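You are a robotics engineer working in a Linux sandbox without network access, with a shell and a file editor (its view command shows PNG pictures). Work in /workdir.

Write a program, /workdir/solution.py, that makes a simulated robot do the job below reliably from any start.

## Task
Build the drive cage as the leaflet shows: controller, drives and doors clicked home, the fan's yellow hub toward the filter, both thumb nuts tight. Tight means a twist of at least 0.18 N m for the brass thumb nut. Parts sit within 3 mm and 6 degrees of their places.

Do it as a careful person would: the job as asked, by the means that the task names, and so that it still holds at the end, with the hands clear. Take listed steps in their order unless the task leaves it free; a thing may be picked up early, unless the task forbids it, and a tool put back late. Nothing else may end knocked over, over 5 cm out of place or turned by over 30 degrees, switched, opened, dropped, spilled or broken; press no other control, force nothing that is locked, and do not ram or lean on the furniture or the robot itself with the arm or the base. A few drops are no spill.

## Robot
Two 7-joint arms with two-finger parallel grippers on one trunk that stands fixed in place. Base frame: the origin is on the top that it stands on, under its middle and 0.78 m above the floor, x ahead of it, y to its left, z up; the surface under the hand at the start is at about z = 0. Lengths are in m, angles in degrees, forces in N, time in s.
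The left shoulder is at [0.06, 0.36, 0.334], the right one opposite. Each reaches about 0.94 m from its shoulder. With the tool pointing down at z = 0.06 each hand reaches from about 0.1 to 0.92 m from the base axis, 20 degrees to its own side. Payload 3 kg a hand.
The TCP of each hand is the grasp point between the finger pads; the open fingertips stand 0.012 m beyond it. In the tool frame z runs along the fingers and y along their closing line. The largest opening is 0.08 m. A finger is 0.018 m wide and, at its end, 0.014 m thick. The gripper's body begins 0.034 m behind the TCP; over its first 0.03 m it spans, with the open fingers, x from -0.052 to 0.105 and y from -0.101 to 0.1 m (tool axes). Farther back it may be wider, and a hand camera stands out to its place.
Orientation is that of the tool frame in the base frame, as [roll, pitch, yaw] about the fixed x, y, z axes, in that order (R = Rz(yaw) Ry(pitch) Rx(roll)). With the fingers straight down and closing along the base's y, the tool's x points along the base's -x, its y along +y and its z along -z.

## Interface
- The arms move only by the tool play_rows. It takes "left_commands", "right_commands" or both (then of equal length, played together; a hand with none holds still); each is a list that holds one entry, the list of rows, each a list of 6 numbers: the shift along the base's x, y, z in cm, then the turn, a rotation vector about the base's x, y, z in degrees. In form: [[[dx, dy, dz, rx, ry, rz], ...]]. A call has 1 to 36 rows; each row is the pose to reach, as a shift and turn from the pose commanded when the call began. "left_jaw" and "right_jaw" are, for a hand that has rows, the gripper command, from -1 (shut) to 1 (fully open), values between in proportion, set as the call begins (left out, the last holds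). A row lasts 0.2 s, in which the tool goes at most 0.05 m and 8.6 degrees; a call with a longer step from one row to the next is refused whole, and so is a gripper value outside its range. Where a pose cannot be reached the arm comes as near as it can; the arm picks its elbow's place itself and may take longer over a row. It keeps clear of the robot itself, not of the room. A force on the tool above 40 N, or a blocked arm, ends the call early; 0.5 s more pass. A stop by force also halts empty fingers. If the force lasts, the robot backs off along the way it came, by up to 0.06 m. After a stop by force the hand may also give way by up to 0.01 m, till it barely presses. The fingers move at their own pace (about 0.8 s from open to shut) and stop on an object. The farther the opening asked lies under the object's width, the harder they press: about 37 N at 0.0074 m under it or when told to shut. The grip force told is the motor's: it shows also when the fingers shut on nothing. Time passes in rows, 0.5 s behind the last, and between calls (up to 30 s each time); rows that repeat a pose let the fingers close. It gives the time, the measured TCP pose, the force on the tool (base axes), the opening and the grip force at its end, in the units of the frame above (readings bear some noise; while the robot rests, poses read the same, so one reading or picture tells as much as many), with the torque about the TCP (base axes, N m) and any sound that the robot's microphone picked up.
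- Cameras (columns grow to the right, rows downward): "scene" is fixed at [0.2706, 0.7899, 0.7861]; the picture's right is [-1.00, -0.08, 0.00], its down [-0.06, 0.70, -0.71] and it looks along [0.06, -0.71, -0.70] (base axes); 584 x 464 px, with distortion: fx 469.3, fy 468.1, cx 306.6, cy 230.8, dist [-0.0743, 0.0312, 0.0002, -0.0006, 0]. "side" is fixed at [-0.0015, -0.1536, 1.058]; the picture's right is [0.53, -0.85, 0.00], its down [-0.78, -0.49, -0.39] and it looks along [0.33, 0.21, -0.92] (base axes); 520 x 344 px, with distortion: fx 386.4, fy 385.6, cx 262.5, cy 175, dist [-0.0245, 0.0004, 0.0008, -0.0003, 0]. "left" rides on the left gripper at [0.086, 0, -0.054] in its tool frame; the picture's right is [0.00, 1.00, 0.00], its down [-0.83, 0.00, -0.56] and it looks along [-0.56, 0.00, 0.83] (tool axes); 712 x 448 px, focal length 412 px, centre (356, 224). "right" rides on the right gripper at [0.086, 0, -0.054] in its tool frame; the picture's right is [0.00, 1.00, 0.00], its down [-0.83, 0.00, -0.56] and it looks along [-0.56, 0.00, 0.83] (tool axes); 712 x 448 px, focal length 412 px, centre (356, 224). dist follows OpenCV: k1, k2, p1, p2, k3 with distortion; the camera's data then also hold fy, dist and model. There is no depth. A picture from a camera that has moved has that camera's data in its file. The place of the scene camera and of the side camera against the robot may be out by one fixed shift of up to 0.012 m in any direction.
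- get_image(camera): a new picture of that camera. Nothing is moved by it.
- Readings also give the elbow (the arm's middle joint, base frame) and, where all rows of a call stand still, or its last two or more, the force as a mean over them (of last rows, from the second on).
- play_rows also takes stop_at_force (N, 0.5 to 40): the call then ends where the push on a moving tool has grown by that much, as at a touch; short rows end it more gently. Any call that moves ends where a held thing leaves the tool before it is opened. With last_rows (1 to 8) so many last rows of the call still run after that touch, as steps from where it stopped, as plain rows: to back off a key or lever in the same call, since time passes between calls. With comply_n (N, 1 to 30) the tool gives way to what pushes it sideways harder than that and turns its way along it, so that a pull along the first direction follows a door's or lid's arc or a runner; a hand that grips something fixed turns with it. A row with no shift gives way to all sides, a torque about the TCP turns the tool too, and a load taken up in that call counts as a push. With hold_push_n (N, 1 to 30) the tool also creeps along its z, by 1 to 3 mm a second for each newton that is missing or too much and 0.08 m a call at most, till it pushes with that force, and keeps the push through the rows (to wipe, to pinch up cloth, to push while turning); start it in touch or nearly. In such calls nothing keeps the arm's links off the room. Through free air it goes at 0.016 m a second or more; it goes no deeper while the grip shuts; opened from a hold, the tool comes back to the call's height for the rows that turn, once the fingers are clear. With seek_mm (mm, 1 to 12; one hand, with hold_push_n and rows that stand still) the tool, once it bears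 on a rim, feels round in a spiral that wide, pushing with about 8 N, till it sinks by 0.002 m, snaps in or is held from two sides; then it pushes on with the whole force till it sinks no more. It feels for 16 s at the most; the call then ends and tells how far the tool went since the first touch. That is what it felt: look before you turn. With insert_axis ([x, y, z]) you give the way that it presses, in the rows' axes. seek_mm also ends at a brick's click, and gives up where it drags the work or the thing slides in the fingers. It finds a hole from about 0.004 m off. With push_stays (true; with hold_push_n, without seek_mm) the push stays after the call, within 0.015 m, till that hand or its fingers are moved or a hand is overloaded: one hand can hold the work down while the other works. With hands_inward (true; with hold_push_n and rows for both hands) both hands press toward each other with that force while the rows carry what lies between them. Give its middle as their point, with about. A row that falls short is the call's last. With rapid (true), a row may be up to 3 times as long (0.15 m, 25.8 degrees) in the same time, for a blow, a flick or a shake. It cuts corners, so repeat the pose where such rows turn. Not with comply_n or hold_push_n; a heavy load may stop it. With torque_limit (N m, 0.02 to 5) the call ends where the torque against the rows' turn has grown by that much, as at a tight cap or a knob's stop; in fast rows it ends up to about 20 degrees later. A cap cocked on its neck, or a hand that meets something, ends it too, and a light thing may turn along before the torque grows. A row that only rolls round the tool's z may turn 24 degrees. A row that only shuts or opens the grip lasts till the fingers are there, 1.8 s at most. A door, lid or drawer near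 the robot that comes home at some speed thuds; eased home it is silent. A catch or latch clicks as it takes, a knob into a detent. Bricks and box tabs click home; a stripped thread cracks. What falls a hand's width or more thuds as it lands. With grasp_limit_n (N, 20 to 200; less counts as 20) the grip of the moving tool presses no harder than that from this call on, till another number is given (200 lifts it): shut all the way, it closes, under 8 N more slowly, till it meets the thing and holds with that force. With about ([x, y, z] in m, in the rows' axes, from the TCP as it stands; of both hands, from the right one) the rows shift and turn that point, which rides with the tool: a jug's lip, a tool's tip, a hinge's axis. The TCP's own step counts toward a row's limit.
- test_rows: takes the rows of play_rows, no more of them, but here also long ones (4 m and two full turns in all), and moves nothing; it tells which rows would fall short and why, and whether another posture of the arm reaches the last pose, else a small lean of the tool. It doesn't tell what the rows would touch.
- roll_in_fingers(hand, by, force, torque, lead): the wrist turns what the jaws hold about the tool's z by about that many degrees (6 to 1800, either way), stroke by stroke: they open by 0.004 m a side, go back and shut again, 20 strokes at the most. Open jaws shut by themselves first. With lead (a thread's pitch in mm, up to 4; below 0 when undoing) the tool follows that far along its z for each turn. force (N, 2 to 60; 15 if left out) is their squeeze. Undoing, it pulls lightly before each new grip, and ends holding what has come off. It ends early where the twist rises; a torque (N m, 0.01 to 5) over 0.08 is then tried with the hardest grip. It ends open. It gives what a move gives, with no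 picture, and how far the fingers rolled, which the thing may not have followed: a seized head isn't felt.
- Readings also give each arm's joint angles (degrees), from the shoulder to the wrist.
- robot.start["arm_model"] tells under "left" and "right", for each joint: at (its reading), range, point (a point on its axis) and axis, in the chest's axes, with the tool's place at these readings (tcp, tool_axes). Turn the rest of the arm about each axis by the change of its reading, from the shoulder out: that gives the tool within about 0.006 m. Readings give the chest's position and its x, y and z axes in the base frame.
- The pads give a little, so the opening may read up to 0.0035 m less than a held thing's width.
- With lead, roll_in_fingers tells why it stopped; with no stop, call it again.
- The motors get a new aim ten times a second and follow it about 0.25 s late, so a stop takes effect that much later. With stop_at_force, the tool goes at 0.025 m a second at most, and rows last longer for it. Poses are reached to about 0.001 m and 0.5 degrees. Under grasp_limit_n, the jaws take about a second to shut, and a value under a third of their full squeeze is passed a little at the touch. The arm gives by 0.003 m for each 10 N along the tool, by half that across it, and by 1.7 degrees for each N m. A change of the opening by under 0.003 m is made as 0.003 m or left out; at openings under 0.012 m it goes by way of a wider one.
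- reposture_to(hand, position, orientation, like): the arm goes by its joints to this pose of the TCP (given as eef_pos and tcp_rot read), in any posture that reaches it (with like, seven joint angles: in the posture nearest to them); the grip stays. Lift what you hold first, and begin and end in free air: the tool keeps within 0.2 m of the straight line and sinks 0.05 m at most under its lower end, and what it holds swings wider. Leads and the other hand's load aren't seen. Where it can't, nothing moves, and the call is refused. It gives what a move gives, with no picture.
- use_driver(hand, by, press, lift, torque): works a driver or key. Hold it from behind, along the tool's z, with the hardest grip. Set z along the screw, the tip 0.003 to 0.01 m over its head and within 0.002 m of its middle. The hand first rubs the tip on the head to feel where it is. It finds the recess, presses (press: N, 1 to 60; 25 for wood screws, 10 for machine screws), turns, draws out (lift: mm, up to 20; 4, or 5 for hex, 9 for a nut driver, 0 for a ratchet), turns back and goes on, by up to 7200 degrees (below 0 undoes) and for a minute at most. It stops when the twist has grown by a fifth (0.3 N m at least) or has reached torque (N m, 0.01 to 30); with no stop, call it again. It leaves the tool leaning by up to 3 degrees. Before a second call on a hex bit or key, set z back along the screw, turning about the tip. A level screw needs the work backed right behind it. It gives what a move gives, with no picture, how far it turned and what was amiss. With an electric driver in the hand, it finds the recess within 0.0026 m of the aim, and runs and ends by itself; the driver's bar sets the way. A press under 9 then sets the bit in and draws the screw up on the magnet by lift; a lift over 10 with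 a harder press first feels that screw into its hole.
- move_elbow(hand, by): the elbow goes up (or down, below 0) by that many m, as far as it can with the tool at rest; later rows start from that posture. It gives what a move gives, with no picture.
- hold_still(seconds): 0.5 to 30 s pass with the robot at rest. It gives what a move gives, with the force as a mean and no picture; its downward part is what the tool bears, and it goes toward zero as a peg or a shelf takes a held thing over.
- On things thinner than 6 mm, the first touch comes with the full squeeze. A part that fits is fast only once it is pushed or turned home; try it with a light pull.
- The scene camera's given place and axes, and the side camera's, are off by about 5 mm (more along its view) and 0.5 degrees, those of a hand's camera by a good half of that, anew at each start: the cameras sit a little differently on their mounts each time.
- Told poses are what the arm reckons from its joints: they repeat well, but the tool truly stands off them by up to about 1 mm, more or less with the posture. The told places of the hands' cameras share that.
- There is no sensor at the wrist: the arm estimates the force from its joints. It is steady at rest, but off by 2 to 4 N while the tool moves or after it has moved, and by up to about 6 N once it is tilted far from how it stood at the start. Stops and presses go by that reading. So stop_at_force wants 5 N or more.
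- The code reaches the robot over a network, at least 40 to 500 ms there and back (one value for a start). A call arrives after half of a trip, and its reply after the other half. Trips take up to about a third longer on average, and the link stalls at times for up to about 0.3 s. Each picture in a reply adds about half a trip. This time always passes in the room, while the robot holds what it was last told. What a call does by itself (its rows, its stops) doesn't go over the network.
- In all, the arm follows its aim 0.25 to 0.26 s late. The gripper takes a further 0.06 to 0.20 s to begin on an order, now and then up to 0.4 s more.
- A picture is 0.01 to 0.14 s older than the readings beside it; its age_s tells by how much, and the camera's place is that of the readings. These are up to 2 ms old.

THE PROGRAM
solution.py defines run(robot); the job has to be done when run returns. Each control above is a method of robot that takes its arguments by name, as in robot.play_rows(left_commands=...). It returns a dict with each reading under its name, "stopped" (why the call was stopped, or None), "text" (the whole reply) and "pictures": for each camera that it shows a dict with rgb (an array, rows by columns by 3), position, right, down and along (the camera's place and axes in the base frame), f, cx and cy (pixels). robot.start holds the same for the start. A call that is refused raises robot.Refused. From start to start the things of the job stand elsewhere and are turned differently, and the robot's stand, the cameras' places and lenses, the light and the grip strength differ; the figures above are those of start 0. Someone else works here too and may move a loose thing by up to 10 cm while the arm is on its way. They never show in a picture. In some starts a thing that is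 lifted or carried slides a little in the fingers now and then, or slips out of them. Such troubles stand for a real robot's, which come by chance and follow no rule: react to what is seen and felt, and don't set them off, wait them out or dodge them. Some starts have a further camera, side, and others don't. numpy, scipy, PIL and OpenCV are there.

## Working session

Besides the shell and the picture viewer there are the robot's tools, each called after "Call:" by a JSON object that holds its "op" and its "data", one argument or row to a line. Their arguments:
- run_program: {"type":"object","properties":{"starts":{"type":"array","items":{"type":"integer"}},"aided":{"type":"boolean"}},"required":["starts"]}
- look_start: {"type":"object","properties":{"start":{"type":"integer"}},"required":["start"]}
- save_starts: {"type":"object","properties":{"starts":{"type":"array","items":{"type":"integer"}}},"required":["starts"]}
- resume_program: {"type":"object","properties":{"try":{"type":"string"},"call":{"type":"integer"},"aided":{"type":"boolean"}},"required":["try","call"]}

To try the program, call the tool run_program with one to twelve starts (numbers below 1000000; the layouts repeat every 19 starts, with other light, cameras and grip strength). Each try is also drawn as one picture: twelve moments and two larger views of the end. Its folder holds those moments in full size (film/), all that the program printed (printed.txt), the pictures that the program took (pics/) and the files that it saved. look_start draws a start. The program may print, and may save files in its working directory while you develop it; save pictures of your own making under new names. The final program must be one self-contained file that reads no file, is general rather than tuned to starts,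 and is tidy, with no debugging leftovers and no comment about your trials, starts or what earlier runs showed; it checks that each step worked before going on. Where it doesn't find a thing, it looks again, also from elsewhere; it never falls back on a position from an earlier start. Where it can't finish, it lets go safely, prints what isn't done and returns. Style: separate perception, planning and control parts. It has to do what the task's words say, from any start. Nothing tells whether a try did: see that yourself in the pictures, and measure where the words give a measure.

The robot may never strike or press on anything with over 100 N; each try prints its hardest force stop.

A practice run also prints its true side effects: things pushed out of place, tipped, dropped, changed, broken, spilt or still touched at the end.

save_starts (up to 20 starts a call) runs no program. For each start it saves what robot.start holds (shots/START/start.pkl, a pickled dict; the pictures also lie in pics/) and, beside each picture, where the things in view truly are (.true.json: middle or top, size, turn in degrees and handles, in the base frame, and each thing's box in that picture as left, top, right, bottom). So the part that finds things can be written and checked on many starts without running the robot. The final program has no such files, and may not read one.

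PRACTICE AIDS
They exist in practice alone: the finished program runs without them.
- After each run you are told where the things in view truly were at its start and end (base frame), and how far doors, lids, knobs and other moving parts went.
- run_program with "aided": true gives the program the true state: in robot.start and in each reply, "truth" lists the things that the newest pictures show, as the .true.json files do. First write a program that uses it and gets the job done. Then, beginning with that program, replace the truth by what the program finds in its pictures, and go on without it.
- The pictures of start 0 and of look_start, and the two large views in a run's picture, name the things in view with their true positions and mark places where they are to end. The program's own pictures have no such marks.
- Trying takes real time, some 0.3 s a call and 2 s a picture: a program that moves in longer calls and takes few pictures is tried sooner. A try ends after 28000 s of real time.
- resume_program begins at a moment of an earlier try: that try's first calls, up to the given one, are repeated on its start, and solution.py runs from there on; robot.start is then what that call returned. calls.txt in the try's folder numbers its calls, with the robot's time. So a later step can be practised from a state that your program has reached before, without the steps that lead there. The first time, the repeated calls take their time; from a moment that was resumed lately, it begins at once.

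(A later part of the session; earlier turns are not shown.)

```bash
cd /workdir && cat dev/x_drop.py && wc -l src/*.py && ls runs | tail -5
```

```text
ATTEMPTS = 6
def real_run(robot):
    job = Job(robot); log_begin(job, robot); m = job.motion
    rnd = np.random.default_rng(int(np.asarray(robot.start['pictures']['left']['rgb']).sum()) % 100000)
    todo = {}
    plain_move = Motion.move
    def move(self, arm, *goals, **k):
        result = plain_move(self, arm, *goals, **k)
        if arm.load and todo.get('drop') and arm.load.kind == todo['kind']:
            todo.pop('drop'); mode = rnd.choice(['low', 'low', 'mid', 'high'])
            big = arm.load.kind in ('controller', 'drive', 'filter', 'fan', 'bar')
            up = {'low': 0.0, 'mid': rnd.uniform(0.02, 0.06), 'high': rnd.uniform(0.1, 0.15)}[mode]
            jerk = rnd.normal(size=2) * {'low': 0.003, 'mid': 0.008, 'high': 0.03}[mode]
            tilt = rnd.normal(size=2) * {'low': 2 if big else 8, 'mid': 6 if big else 12, 'high': 10}[mode]
            log('SABOTAGE', arm.load.kind, mode, up, jerk * 1e3, tilt)
            try:
                if up: plain_move(self, arm, shift(z=up) @ arm.aim, guard=15)
                plain_move(self, arm, shift(*jerk) @ arm.aim @ turn('x', tilt[0]) @ turn('y', tilt[1]), guard=15)
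            except Trouble as t: log('sabotage trouble', t)
            plain_move(self, arm, arm.aim, opening=min(0.08, arm.gap + 0.012))
            plain_move(self, arm, shift(z=0.03) @ arm.aim)
            plain_move(self, arm, arm.aim, opening=0.0)
            raise Trouble('DROPPED')
        return result
    Motion.move = move
    if not job.scene.surveyed: job.surveyor.survey([place.kind for place in job.places])
    for index in DROP_PLACES:
        if index < job.done: continue
        place = job.places[index]; job.done = index; todo.update(drop=not (robot.start['t'] > 1 and not todo), kind=place.kind); t0 = DEV['t']
        try: job.fill(place); log('RESULT ok', place.kind, DEV['t'] - t0)
        except Trouble as trouble:
            log('RESULT FAILED', place.kind, trouble); print('FAILED', place.kind); job.finish(); job.scene.lost.clear()
        except Exception: log('RESULT CRASH', traceback.format_exc()); print('CRASH'); job.finish(); job.scene.lost.clear()
        if place.kind == 'drive' and len([t for t in job.scene.of_kind('drive') if t.place is None and tilt_of(t.pose) > 10]): log('RESULT a fallen drive is left')
    job.finish()
DROP_PLACES = (0, 1, 2, 3, 4, 5, 6, 7, 8, 11, 12)
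print = lambda *a: None
   276 src/a_geometry.py
   109 src/b_shapes.py
   226 src/c_edges.py
   222 src/d_search.py
   203 src/e_scene.py
   149 src/e_view.py
   108 src/f_kinematics.py
    64 src/g_clearance.py
   133 src/h_grasps.py
   417 src/i_planner.py
   242 src/j_motion.py
   463 src/k_job.py
  2612 total
035_start11
035_start12
035_start13
035_start14
035_start15
```

```bash
cd /workdir && cat dev/debug.py && cat dev/lg.sh && cat dev/build.py
```

```text
import pickle, time, os, glob, traceback
import warnings; warnings.filterwarnings("ignore", message="Gimbal")
np.set_printoptions(precision=2, suppress=True, linewidth=170)
DEV = dict(t=0.0, truth=[], log=open('log.txt', 'w'), rec=open('record.pkl', 'wb'), n=0, t0=time.time())
TRUE_NAMES = {'controller': 'controller board', 'drive': 'slim drive', 'fan': 'cage fan', 'filter': 'dust filter', 'door': 'bay door', 'bar': 'lock bar', 'nut': 'brass thumb nut'}
def fmt(v):
    if isinstance(v, np.ndarray) and v.shape == (4, 4):
        return "<%s|%s>" % (" ".join("%.1f" % x for x in v[:3, 3] * 1e3), " ".join("%.1f" % x for x in Rotation.from_matrix(v[:3, :3]).as_euler('xyz', degrees=True)))
    return "%.2f" % v if isinstance(v, (float, np.floating)) else str(v)
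def log(*a):
    print("[%.0f %.0f]" % (DEV['t'], time.time() - DEV['t0']), *map(fmt, a), file=DEV['log'], flush=True)
def dev_state():
    j = DEV['job']; th = j.scene.things
    def g(x): return None if x is None else dict(x.__dict__)
    return dict(t=DEV['t'], things=[(t.kind, t.pose, t.merit, None if t.place is None else j.places.index(t.place), {k: v for k, v in t.__dict__.items() if isinstance(v, (bool, int, float)) and k != 'merit'}) for t in th],
                extent=j.scene.extent, clutter=j.scene.clutter, surveyed=j.scene.surveyed, mounts=j.vision.mounts, greys=j.vision.greys, done=j.done, clicks=j.motion.clicks,
                job={k: v for k, v in j.__dict__.items() if isinstance(v, (bool, int, float, dict)) }, lost=[(t.kind, t.pose) for t in j.scene.lost],
                arms=[dict(aim=a.aim, tool=a.tool, q=a.q, gap=a.gap, mount=a.mount, load=th.index(a.load) if a.load in th else None, grasp=g(a.grasp)) for a in j.arms])
def dev_restore(j, s, readings=False):
    j.scene.things = []
    for kind, pose, merit, place, more in s['things']:
        t = Thing(kind, pose, merit); t.place = None if place is None else j.places[place]; t.__dict__.update(more); j.scene.things.append(t)
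    j.scene.extent, j.scene.surveyed, j.vision.mounts, j.vision.greys, j.done, j.motion.clicks = s['extent'], s['surveyed'], s['mounts'], s['greys'], s['done'], s['clicks']
    j.scene.clutter = s.get('clutter', np.zeros((0, 3))); j.__dict__.update(s['job']); j.scene.lost = [Thing(*t) for t in s.get('lost', [])]
    for a, d in zip(j.arms, s['arms']):
        a.aim, a.mount = d['aim'], d['mount']
        if readings: a.tool, a.q, a.gap = d['tool'], d['q'], d['gap']
        if d['load'] is not None:
            a.load = j.scene.things[d['load']]; a.grasp = Grasp(None, 0, 0); a.grasp.__dict__.update(d['grasp'])
def dev_records(folder):
    out = []
    with open(folder + '/record.pkl', 'rb') as f:
        while True:
            try: out.append(pickle.load(f))
            except (EOFError, pickle.UnpicklingError): return out
def log_before():
    pickle.dump(('state', dev_state()), DEV['rec']); DEV['rec'].flush()
def log_reply(control, reply):
    DEV['t'] = reply['t']; DEV['reply'] = reply
    head = reply['text'][:reply['text'].index('t: ')].strip()
    extra = {k: v for k, v in reply.items() if k not in DEV['keys'] and k != 'truth' and 'joints allow' not in k and 'mean force' not in k and 'stopped in' not in k and 'stops so far' not in k and 'stopped (' not in k}
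    if head or extra or reply['stopped']:
        log('   !', control, (head or reply['stopped'] or '').replace("; the commanded pose now lies on the row's line, as far along as the tool got", ' (line)').replace('the force on the tool changed by as much as was asked', 'FORCE'), extra or '', *[a.force for a in DEV['job'].arms])
def log_picture(reply, picture):
    data = reply['pictures'][picture.hand]; DEV['truth'] = reply.get('truth', []); DEV['n'] += 1
    small = {k: v for k, v in data.items() if k != 'rgb'}; small['png'] = cv2.imencode('.png', np.asarray(data['rgb'], np.uint8))[1]
    picture.n = DEV['n']; log('    pic', DEV['n'], picture.hand)
    pickle.dump(('picture', DEV['n'], small, picture.hand, picture.tool, picture.gap, picture.robot, DEV['truth'], dev_state()), DEV['rec']); DEV['rec'].flush()
    DEV.setdefault('seen', []).append(DEV['truth'])
def nearest_truth(thing, truth):
    c = [t for t in truth if t['name'] == TRUE_NAMES.get(thing.kind)]
    if not c: return ''
    t = min(c, key=lambda t: np.linalg.norm(np.array(t['centre']) - thing.pose[:3, 3]))
    return "err %s yaw %s tilt %s" % (np.round((thing.pose[:3, 3] - t['centre']) * 1e3, 1), t['yaw'], t['tilt'])
def log_truth(thing):
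    if DEV['truth']: log('      truth', thing.kind, nearest_truth(thing, DEV['truth']))

def log_scene(s):
    truth = [t for ts in DEV.get('seen', []) for t in ts]
    for t in s.scene.things: log('   ', t.kind, t.merit, t.pose, nearest_truth(t, truth))
def log_begin(job, robot):
    DEV['job'] = job; DEV['keys'] = set(robot.start) | {'arm_model'}; DEV['t'] = robot.start['t']
    if robot.start['t'] > 0.01:
        states = [r[1] for r in dev_records('/workdir/runs/' + open('/workdir/dev/resume.txt').read().strip()) if r[0] == 'state']
        s = min(states, key=lambda s: abs(s['t'] - robot.start['t'])); log('resumed at', s['t'], robot.start['t'])
        dev_restore(job, s)
real_run = run
def run(robot):
    if robot.start['t'] > 0.01:
        first = pickle.load(open('/workdir/runs/' + open('/workdir/dev/resume.txt').read().strip() + '/start.pkl', 'rb'))
        robot.start['arm_model'] = first['arm_model']; robot.start['pictures'] = first['pictures']
    pickle.dump({k: v for k, v in robot.start.items()}, open('start.pkl', 'wb'))
    try: real_run(robot)
    except SystemExit: log_before()
    except Exception: log(traceback.format_exc()); print(traceback.format_exc()[-900:])
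    print('real time %.0f s, robot %.0f s, %d pictures' % (time.time() - DEV['t0'], DEV['t'], DEV['n']))
#!/bin/bash
# lg.sh RUN [from-time] [to-time]: condensed log
grep -v -E "    pic| swing|anchor" /workdir/runs/$1*/log.txt | awk -v a=${2:-0} -v b=${3:-99999} '{t=substr($1,2)+0; if($1 !~ /^\[/ || (t>=a && t<=b)) print}' | cut -c1-${W:-170}
import glob,sys,re
# usage: build.py [final] [extra files appended]
s=''.join(open(f).read() for f in sorted(glob.glob('/workdir/src/*.py')))
if 'final' in sys.argv: s=''.join(l for l in s.splitlines(True) if not l.rstrip().endswith('#D'))
else: s+=''.join('\n\n'+open(f).read() for f in ['/workdir/dev/debug.py']+sys.argv[1:])
compile(s,'solution.py','exec'); open('/workdir/solution.py','w').write(s); print(len(s.splitlines()),'lines')
```

```bash
cd /workdir && sed -i '$ d' dev/x_drop.py && cat >> dev/x_drop.py <<'EOF'
import builtins
print = lambda *a, **k: builtins.print(*a, **k) if 'file' in k else None
EOF
cp -r src /tmp/src_ctx9 && python3 dev/build.py
```

```text
2690 lines
```

Call:
{"op": "run_program", "data": {
  "starts": [3,7,9,11,12,13],
  "aided": true
}}

```text
start 3: the program ran to its end; ended at 957 s after 376 calls; force stops 0; side effects: none; picture: runs/036_start3/film.png
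truly, at the start (base frame, m): cage fan middle [0.281, -0.347, 0.043], turned -86.0 degrees; dust filter middle [0.35, 0.294, 0.072], turned -55.0 degrees; lock bar middle [0.41, -0.305, 0.019], turned -90.0 degrees; slim drive middle [0.441, 0.167, 0.058], turned -55.0 degrees; slim drive middle [0.423, 0.191, 0.058], turned -55.0 degrees; slim drive middle [0.406, 0.216, 0.058], turned -55.0 degrees; slim drive middle [0.388, 0.24, 0.058], turned -55.0 degrees; bay door middle [0.481, -0.281, 0.011], turned 97.0 degrees; bay door middle [0.138, -0.066, 0.011], turned 7.0 degrees; bay door middle [0.174, -0.249, 0.013], turned 130.0 degrees; bay door middle [0.065, -0.09, 0.011], turned -131.0 degrees; brass thumb nut middle [0.228, -0.436, 0.007], turned 76.0 degrees; brass thumb nut middle [0.485, -0.228, 0.007], turned 30.0 degrees; controller board middle [0.371, 0.264, 0.063], turned -55.0 degrees; drive cage leaflet middle [0.657, 0.051, 0.133], turned -94.0 degrees; lock bar rest middle [0.39, -0.305, 0.008], turned -90.0 degrees
truly, at the end (base frame, m): cage fan middle [0.281, -0.347, 0.043], turned -86.0 degrees; dust filter middle [0.35, 0.294, 0.072], turned -55.0 degrees; lock bar middle [0.41, -0.305, 0.019], turned -90.0 degrees; slim drive middle [0.29, 0.006, 0.07], turned -90.0 degrees; slim drive middle [0.29, 0.03, 0.07], turned -90.0 degrees; slim drive middle [0.29, -0.018, 0.07], turned -90.0 degrees; slim drive middle [0.492, 0.171, 0.02], turned -44.0 degrees; bay door middle [0.481, -0.281, 0.011], turned 97.0 degrees; bay door middle [0.138, -0.066, 0.011], turned 7.0 degrees; bay door middle [0.174, -0.249, 0.013], turned 130.0 degrees; bay door middle [0.065, -0.09, 0.011], turned -131.0 degrees; brass thumb nut middle [0.228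, -0.436, 0.007], turned 76.0 degrees; brass thumb nut middle [0.485, -0.228, 0.007], turned 30.0 degrees; controller board middle [0.29, 0.053, 0.075], turned -90.0 degrees; lock bar rest middle [0.39, -0.305, 0.008], turned -90.0 degrees; processor fan middle [0.435, 0.59, 0.008], turned -90.0 degrees
drive: the left arm was stopped: stopped in row 6 (left hand): the held thing left the tool; the commanded pose is now the measured one
drive: the left arm didn't get there: stopped (left hand): the held thing left the tool; the commanded pose is now the measured one
drive: the drive can't be found
drive: no hand can take it as it lies
drive: no hand can take it as it lies
drive: no hand can take it as it lies
drive: no hand can take it as it lies
drive: no hand can take it as it lies
drive: no hand can take it as it lies
drive: no hand can take it as it lies
drive: no hand can take it as it lies
Stopped: the drive doesn't go into its place
Not done: drive, fan, filter, door, door, door, door, bar, nut, nut
real time 1951 s, robot 957 s, 137 pictures

start 7: the program ran to its end; ended at 1446 s after 641 calls; force stops 0; side effects: none; picture: runs/036_start7/film.png
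truly, at the start (base frame, m): cage fan middle [0.325, -0.326, 0.043], turned -91.0 degrees; dust filter middle [0.214, 0.383, 0.072], turned -63.0 degrees; lock bar middle [0.455, -0.228, 0.019], turned -90.0 degrees; slim drive middle [0.285, 0.244, 0.058], turned -63.0 degrees; slim drive middle [0.272, 0.27, 0.058], turned -63.0 degrees; slim drive middle [0.258, 0.297, 0.058], turned -63.0 degrees; slim drive middle [0.244, 0.324, 0.058], turned -63.0 degrees; bay door middle [0.503, 0.038, 0.011], turned -157.0 degrees; bay door middle [0.202, -0.297, 0.011], turned 20.0 degrees; bay door middle [0.304, -0.395, 0.011], turned -110.0 degrees; bay door middle [0.22, 0.03, 0.011], turned -72.0 degrees; brass thumb nut middle [0.439, -0.069, 0.007], turned -95.0 degrees; brass thumb nut middle [0.515, -0.156, 0.007], turned 71.0 degrees; controller board middle [0.231, 0.35, 0.063], turned -63.0 degrees; drive cage leaflet middle [0.669, 0.11, 0.133], turned -89.0 degrees; lock bar rest middle [0.435, -0.228, 0.008], turned -90.0 degrees
truly, at the end (base frame, m): cage fan middle [0.34, -0.022, 0.097], turned -90.0 degrees; dust filter middle [0.339, -0.05, 0.084], turned -90.0 degrees; lock bar middle [0.362, 0.03, 0.139], turned -90.0 degrees; slim drive middle [0.34, 0.08, 0.07], turned -90.0 degrees; slim drive middle [0.34, 0.056, 0.07], turned -90.0 degrees; slim drive middle [0.34, 0.008, 0.07], turned -90.0 degrees; slim drive middle [0.34, 0.032, 0.07], turned -90.0 degrees; bay door middle [0.34, 0.032, 0.136], turned -90.0 degrees; bay door middle [0.34, 0.08, 0.136], turned -90.0 degrees; bay door middle [0.34, 0.008, 0.136], turned -91.0 degrees; bay door middle [0.34, 0.056, 0.136], turned -90.0 degrees; brass thumb nut middle [0.362, -0.07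, 0.15], turned -108.0 degrees; brass thumb nut middle [0.362, 0.13, 0.15], turned 69.0 degrees; controller board middle [0.34, 0.103, 0.075], turned -90.0 degrees
filter: it isn't where it was
The drive cage is built.
real time 1024 s, robot 1446 s, 170 pictures

start 9: the program ran to its end; ended at 1918 s after 922 calls; force stops 0; side effects: none; picture: runs/036_start9/film.png
truly, at the start (base frame, m): cage fan middle [0.231, -0.291, 0.043], turned -87.0 degrees; dust filter middle [0.361, 0.409, 0.072], turned -98.0 degrees; lock bar middle [0.36, -0.205, 0.019], turned -90.0 degrees; slim drive middle [0.338, 0.255, 0.058], turned -98.0 degrees; slim drive middle [0.343, 0.285, 0.058], turned -98.0 degrees; slim drive middle [0.347, 0.314, 0.058], turned -98.0 degrees; slim drive middle [0.351, 0.344, 0.058], turned -98.0 degrees; bay door middle [0.134, -0.098, 0.011], turned 0.0 degrees; bay door middle [0.388, 0.1, 0.011], turned 51.0 degrees; bay door middle [0.433, -0.225, 0.011], turned 87.0 degrees; bay door middle [0.131, -0.023, 0.011], turned -60.0 degrees; brass thumb nut middle [0.464, -0.175, 0.007], turned 111.0 degrees; brass thumb nut middle [0.397, -0.028, 0.007], turned 98.0 degrees; controller board middle [0.356, 0.373, 0.063], turned -98.0 degrees; drive cage leaflet middle [0.557, 0.077, 0.133], turned -93.0 degrees; lock bar rest middle [0.34, -0.205, 0.008], turned -90.0 degrees
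truly, at the end (base frame, m): cage fan middle [0.239, 0.028, 0.097], turned -90.0 degrees; dust filter middle [0.24, 0.0, 0.084], turned -90.0 degrees; lock bar middle [0.262, 0.08, 0.139], turned -90.0 degrees; slim drive middle [0.24, 0.082, 0.07], turned -90.0 degrees; slim drive middle [0.24, 0.058, 0.07], turned -90.0 degrees; slim drive middle [0.24, 0.106, 0.07], turned -90.0 degrees; slim drive middle [0.24, 0.13, 0.07], turned -90.0 degrees; bay door middle [0.24, 0.082, 0.136], turned -90.0 degrees; bay door middle [0.24, 0.106, 0.136], turned -90.0 degrees; bay door middle [0.24, 0.13, 0.136], turned -90.0 degrees; bay door middle [0.24, 0.058, 0.136], turned -90.0 degrees; brass thumb nut middle [0.262, -0.02, 0.15], turned 114.0 degrees; brass thumb nut middle [0.262, 0.18, 0.15], turned 95.0 degrees; controller board middle [0.24, 0.153, 0.075], turned -90.0 degrees; drive rest middle [0.35, 0.332, 0.014], turned -98.0 degrees
door: it caught on the way in
door: it caught on the way in
door: it caught on the way in
door: it caught on the way in
door: it caught on the way in
door: no hand gets a good hold of it
door: it caught on the way in
door: it caught on the way in
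The drive cage is built.
real time 1240 s, robot 1918 s, 221 pictures

start 11: the program ran to its end; ended at 1423 s after 610 calls; force stops 0; side effects: none; picture: runs/036_start11/film.png
truly, at the start (base frame, m): cage fan middle [0.144, -0.193, 0.043], turned -122.0 degrees; dust filter middle [0.227, 0.45, 0.072], turned -55.0 degrees; lock bar middle [0.4, -0.148, 0.019], turned -87.0 degrees; slim drive middle [0.316, 0.322, 0.058], turned -55.0 degrees; slim drive middle [0.299, 0.346, 0.058], turned -55.0 degrees; slim drive middle [0.282, 0.371, 0.058], turned -55.0 degrees; slim drive middle [0.265, 0.395, 0.058], turned -55.0 degrees; bay door middle [0.452, 0.162, 0.011], turned 92.0 degrees; bay door middle [0.508, -0.27, 0.011], turned -28.0 degrees; bay door middle [0.107, -0.095, 0.011], turned 14.0 degrees; bay door middle [0.546, -0.038, 0.011], turned 22.0 degrees; brass thumb nut middle [0.477, -0.028, 0.007], turned 27.0 degrees; brass thumb nut middle [0.272, -0.323, 0.007], turned -36.0 degrees; controller board middle [0.248, 0.42, 0.063], turned -55.0 degrees; drive cage leaflet middle [0.665, 0.265, 0.133], turned -80.0 degrees; lock bar rest middle [0.38, -0.149, 0.008], turned -87.0 degrees
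truly, at the end (base frame, m): cage fan middle [0.34, 0.077, 0.097], turned -90.0 degrees; dust filter middle [0.34, 0.049, 0.084], turned -90.0 degrees; lock bar middle [0.362, 0.129, 0.139], turned -90.0 degrees; slim drive middle [0.34, 0.18, 0.07], turned -90.0 degrees; slim drive middle [0.34, 0.108, 0.07], turned -90.0 degrees; slim drive middle [0.34, 0.132, 0.07], turned -90.0 degrees; slim drive middle [0.34, 0.156, 0.07], turned -90.0 degrees; bay door middle [0.34, 0.108, 0.136], turned -90.0 degrees; bay door middle [0.34, 0.18, 0.136], turned -90.0 degrees; bay door middle [0.34, 0.132, 0.136], turned -90.0 degrees; bay door middle [0.34, 0.156, 0.136], turned -90.0 degrees; brass thumb nut middle [0.362, 0.23, 0.15], turned 54.0 degrees; brass thumb nut middle [0.362, 0.03, 0.15], turned -46.0 degrees; controller board middle [0.34, 0.203, 0.075], turned -90.0 degrees; drive rest middle [0.272, 0.386, 0.014], turned -55.0 degrees
controller: it isn't in its place
The drive cage is built.
real time 1029 s, robot 1423 s, 166 pictures

start 12: the program ran to its end; ended at 590 s after 355 calls; force stops 0; side effects: none; picture: runs/036_start12/film.png
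truly, at the start (base frame, m): cage fan middle [0.265, -0.228, 0.043], turned -90.0 degrees; dust filter middle [0.354, 0.468, 0.072], turned -125.0 degrees; lock bar middle [0.41, -0.155, 0.019], turned -90.0 degrees; slim drive middle [0.265, 0.339, 0.058], turned -125.0 degrees; slim drive middle [0.282, 0.364, 0.058], turned -125.0 degrees; slim drive middle [0.299, 0.389, 0.058], turned -125.0 degrees; slim drive middle [0.316, 0.413, 0.058], turned -125.0 degrees; bay door middle [0.387, 0.074, 0.011], turned 14.0 degrees; bay door middle [0.307, -0.061, 0.02], turned 14.0 degrees; bay door middle [0.178, -0.143, 0.011], turned -10.0 degrees; bay door middle [0.463, -0.121, 0.011], turned -9.0 degrees; brass thumb nut middle [0.526, -0.205, 0.007], turned 146.0 degrees; brass thumb nut middle [0.368, -0.332, 0.007], turned -1.0 degrees; controller board middle [0.333, 0.437, 0.063], turned -125.0 degrees; drive cage leaflet middle [0.616, 0.115, 0.133], turned -90.0 degrees; lock bar rest middle [0.39, -0.155, 0.008], turned -90.0 degrees
truly, at the end (base frame, m): cage fan middle [0.265, -0.228, 0.043], turned -90.0 degrees; dust filter middle [0.354, 0.468, 0.072], turned -125.0 degrees; lock bar middle [0.41, -0.155, 0.019], turned -90.0 degrees; slim drive middle [0.265, 0.339, 0.058], turned -125.0 degrees; slim drive middle [0.282, 0.364, 0.058], turned -125.0 degrees; slim drive middle [0.46, 0.311, 0.05], turned -90.0 degrees; slim drive middle [0.29, 0.18, 0.07], turned -90.0 degrees; bay door middle [0.387, 0.074, 0.011], turned 14.0 degrees; bay door middle [0.307, -0.061, 0.02], turned 14.0 degrees; bay door middle [0.178, -0.143, 0.011], turned -10.0 degrees; bay door middle [0.463, -0.121, 0.011], turned -9.0 degrees; brass thumb nut middle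 [0.526, -0.205, 0.007], turned 146.0 degrees; brass thumb nut middle [0.368, -0.332, 0.007], turned -1.0 degrees; controller board middle [0.29, 0.203, 0.075], turned -90.0 degrees; drive rest middle [0.309, 0.403, 0.014], turned -125.0 degrees
drive: it doesn't go home
drive: it caught on the way in
drive: it caught on the way in
drive: it caught on the way in
drive: it caught on the way in
drive: it caught on the way in
drive: it caught on the way in
drive: it caught on the way in
drive: it caught on the way in
drive: it caught on the way in
Stopped: the drive doesn't go into its place
Not done: drive, drive, drive, drive, fan, filter, door, door, door, door, bar, nut, nut
real time 562 s, robot 590 s, 97 pictures

start 13: the program ran to its end; ended at 1392 s after 621 calls; force stops 0; side effects: none; picture: runs/036_start13/film.png
truly, at the start (base frame, m): cage fan middle [0.193, -0.249, 0.043], turned -121.0 degrees; dust filter middle [0.333, 0.495, 0.072], turned -64.0 degrees; lock bar middle [0.469, -0.106, 0.019], turned -86.0 degrees; slim drive middle [0.402, 0.355, 0.058], turned -64.0 degrees; slim drive middle [0.389, 0.382, 0.058], turned -64.0 degrees; slim drive middle [0.375, 0.409, 0.058], turned -64.0 degrees; slim drive middle [0.362, 0.436, 0.058], turned -64.0 degrees; bay door middle [0.394, -0.265, 0.011], turned 159.0 degrees; bay door middle [0.428, 0.099, 0.011], turned -152.0 degrees; bay door middle [0.229, -0.005, 0.011], turned -54.0 degrees; bay door middle [0.331, -0.039, 0.013], turned -105.0 degrees; brass thumb nut middle [0.571, 0.013, 0.007], turned 13.0 degrees; brass thumb nut middle [0.558, -0.089, 0.007], turned 36.0 degrees; controller board middle [0.349, 0.463, 0.063], turned -64.0 degrees; drive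 cage leaflet middle [0.724, 0.079, 0.133], turned -90.0 degrees; lock bar rest middle [0.449, -0.108, 0.008], turned -86.0 degrees
truly, at the end (base frame, m): cage fan middle [0.34, 0.078, 0.097], turned -90.0 degrees; dust filter middle [0.34, 0.05, 0.084], turned -90.0 degrees; lock bar middle [0.362, 0.13, 0.139], turned -90.0 degrees; slim drive middle [0.34, 0.156, 0.07], turned -90.0 degrees; slim drive middle [0.34, 0.18, 0.07], turned -90.0 degrees; slim drive middle [0.34, 0.108, 0.07], turned -90.0 degrees; slim drive middle [0.34, 0.132, 0.07], turned -90.0 degrees; bay door middle [0.34, 0.156, 0.136], turned -90.0 degrees; bay door middle [0.34, 0.108, 0.136], turned -90.0 degrees; bay door middle [0.34, 0.132, 0.136], turned -91.0 degrees; bay door middle [0.34, 0.18, 0.136], turned -90.0 degrees; brass thumb nut middle [0.362, 0.03, 0.15], turned -16.0 degrees; brass thumb nut middle [0.362, 0.23, 0.15], turned 33.0 degrees; controller board middle [0.34, 0.203, 0.075], turned -90.0 degrees; drive rest middle [0.368, 0.425, 0.014], turned -64.0 degrees
fan: the left arm fell short
door: the fingers didn't close on it
door: it isn't where it was
The drive cage is built.
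real time 974 s, robot 1392 s, 164 pictures
```

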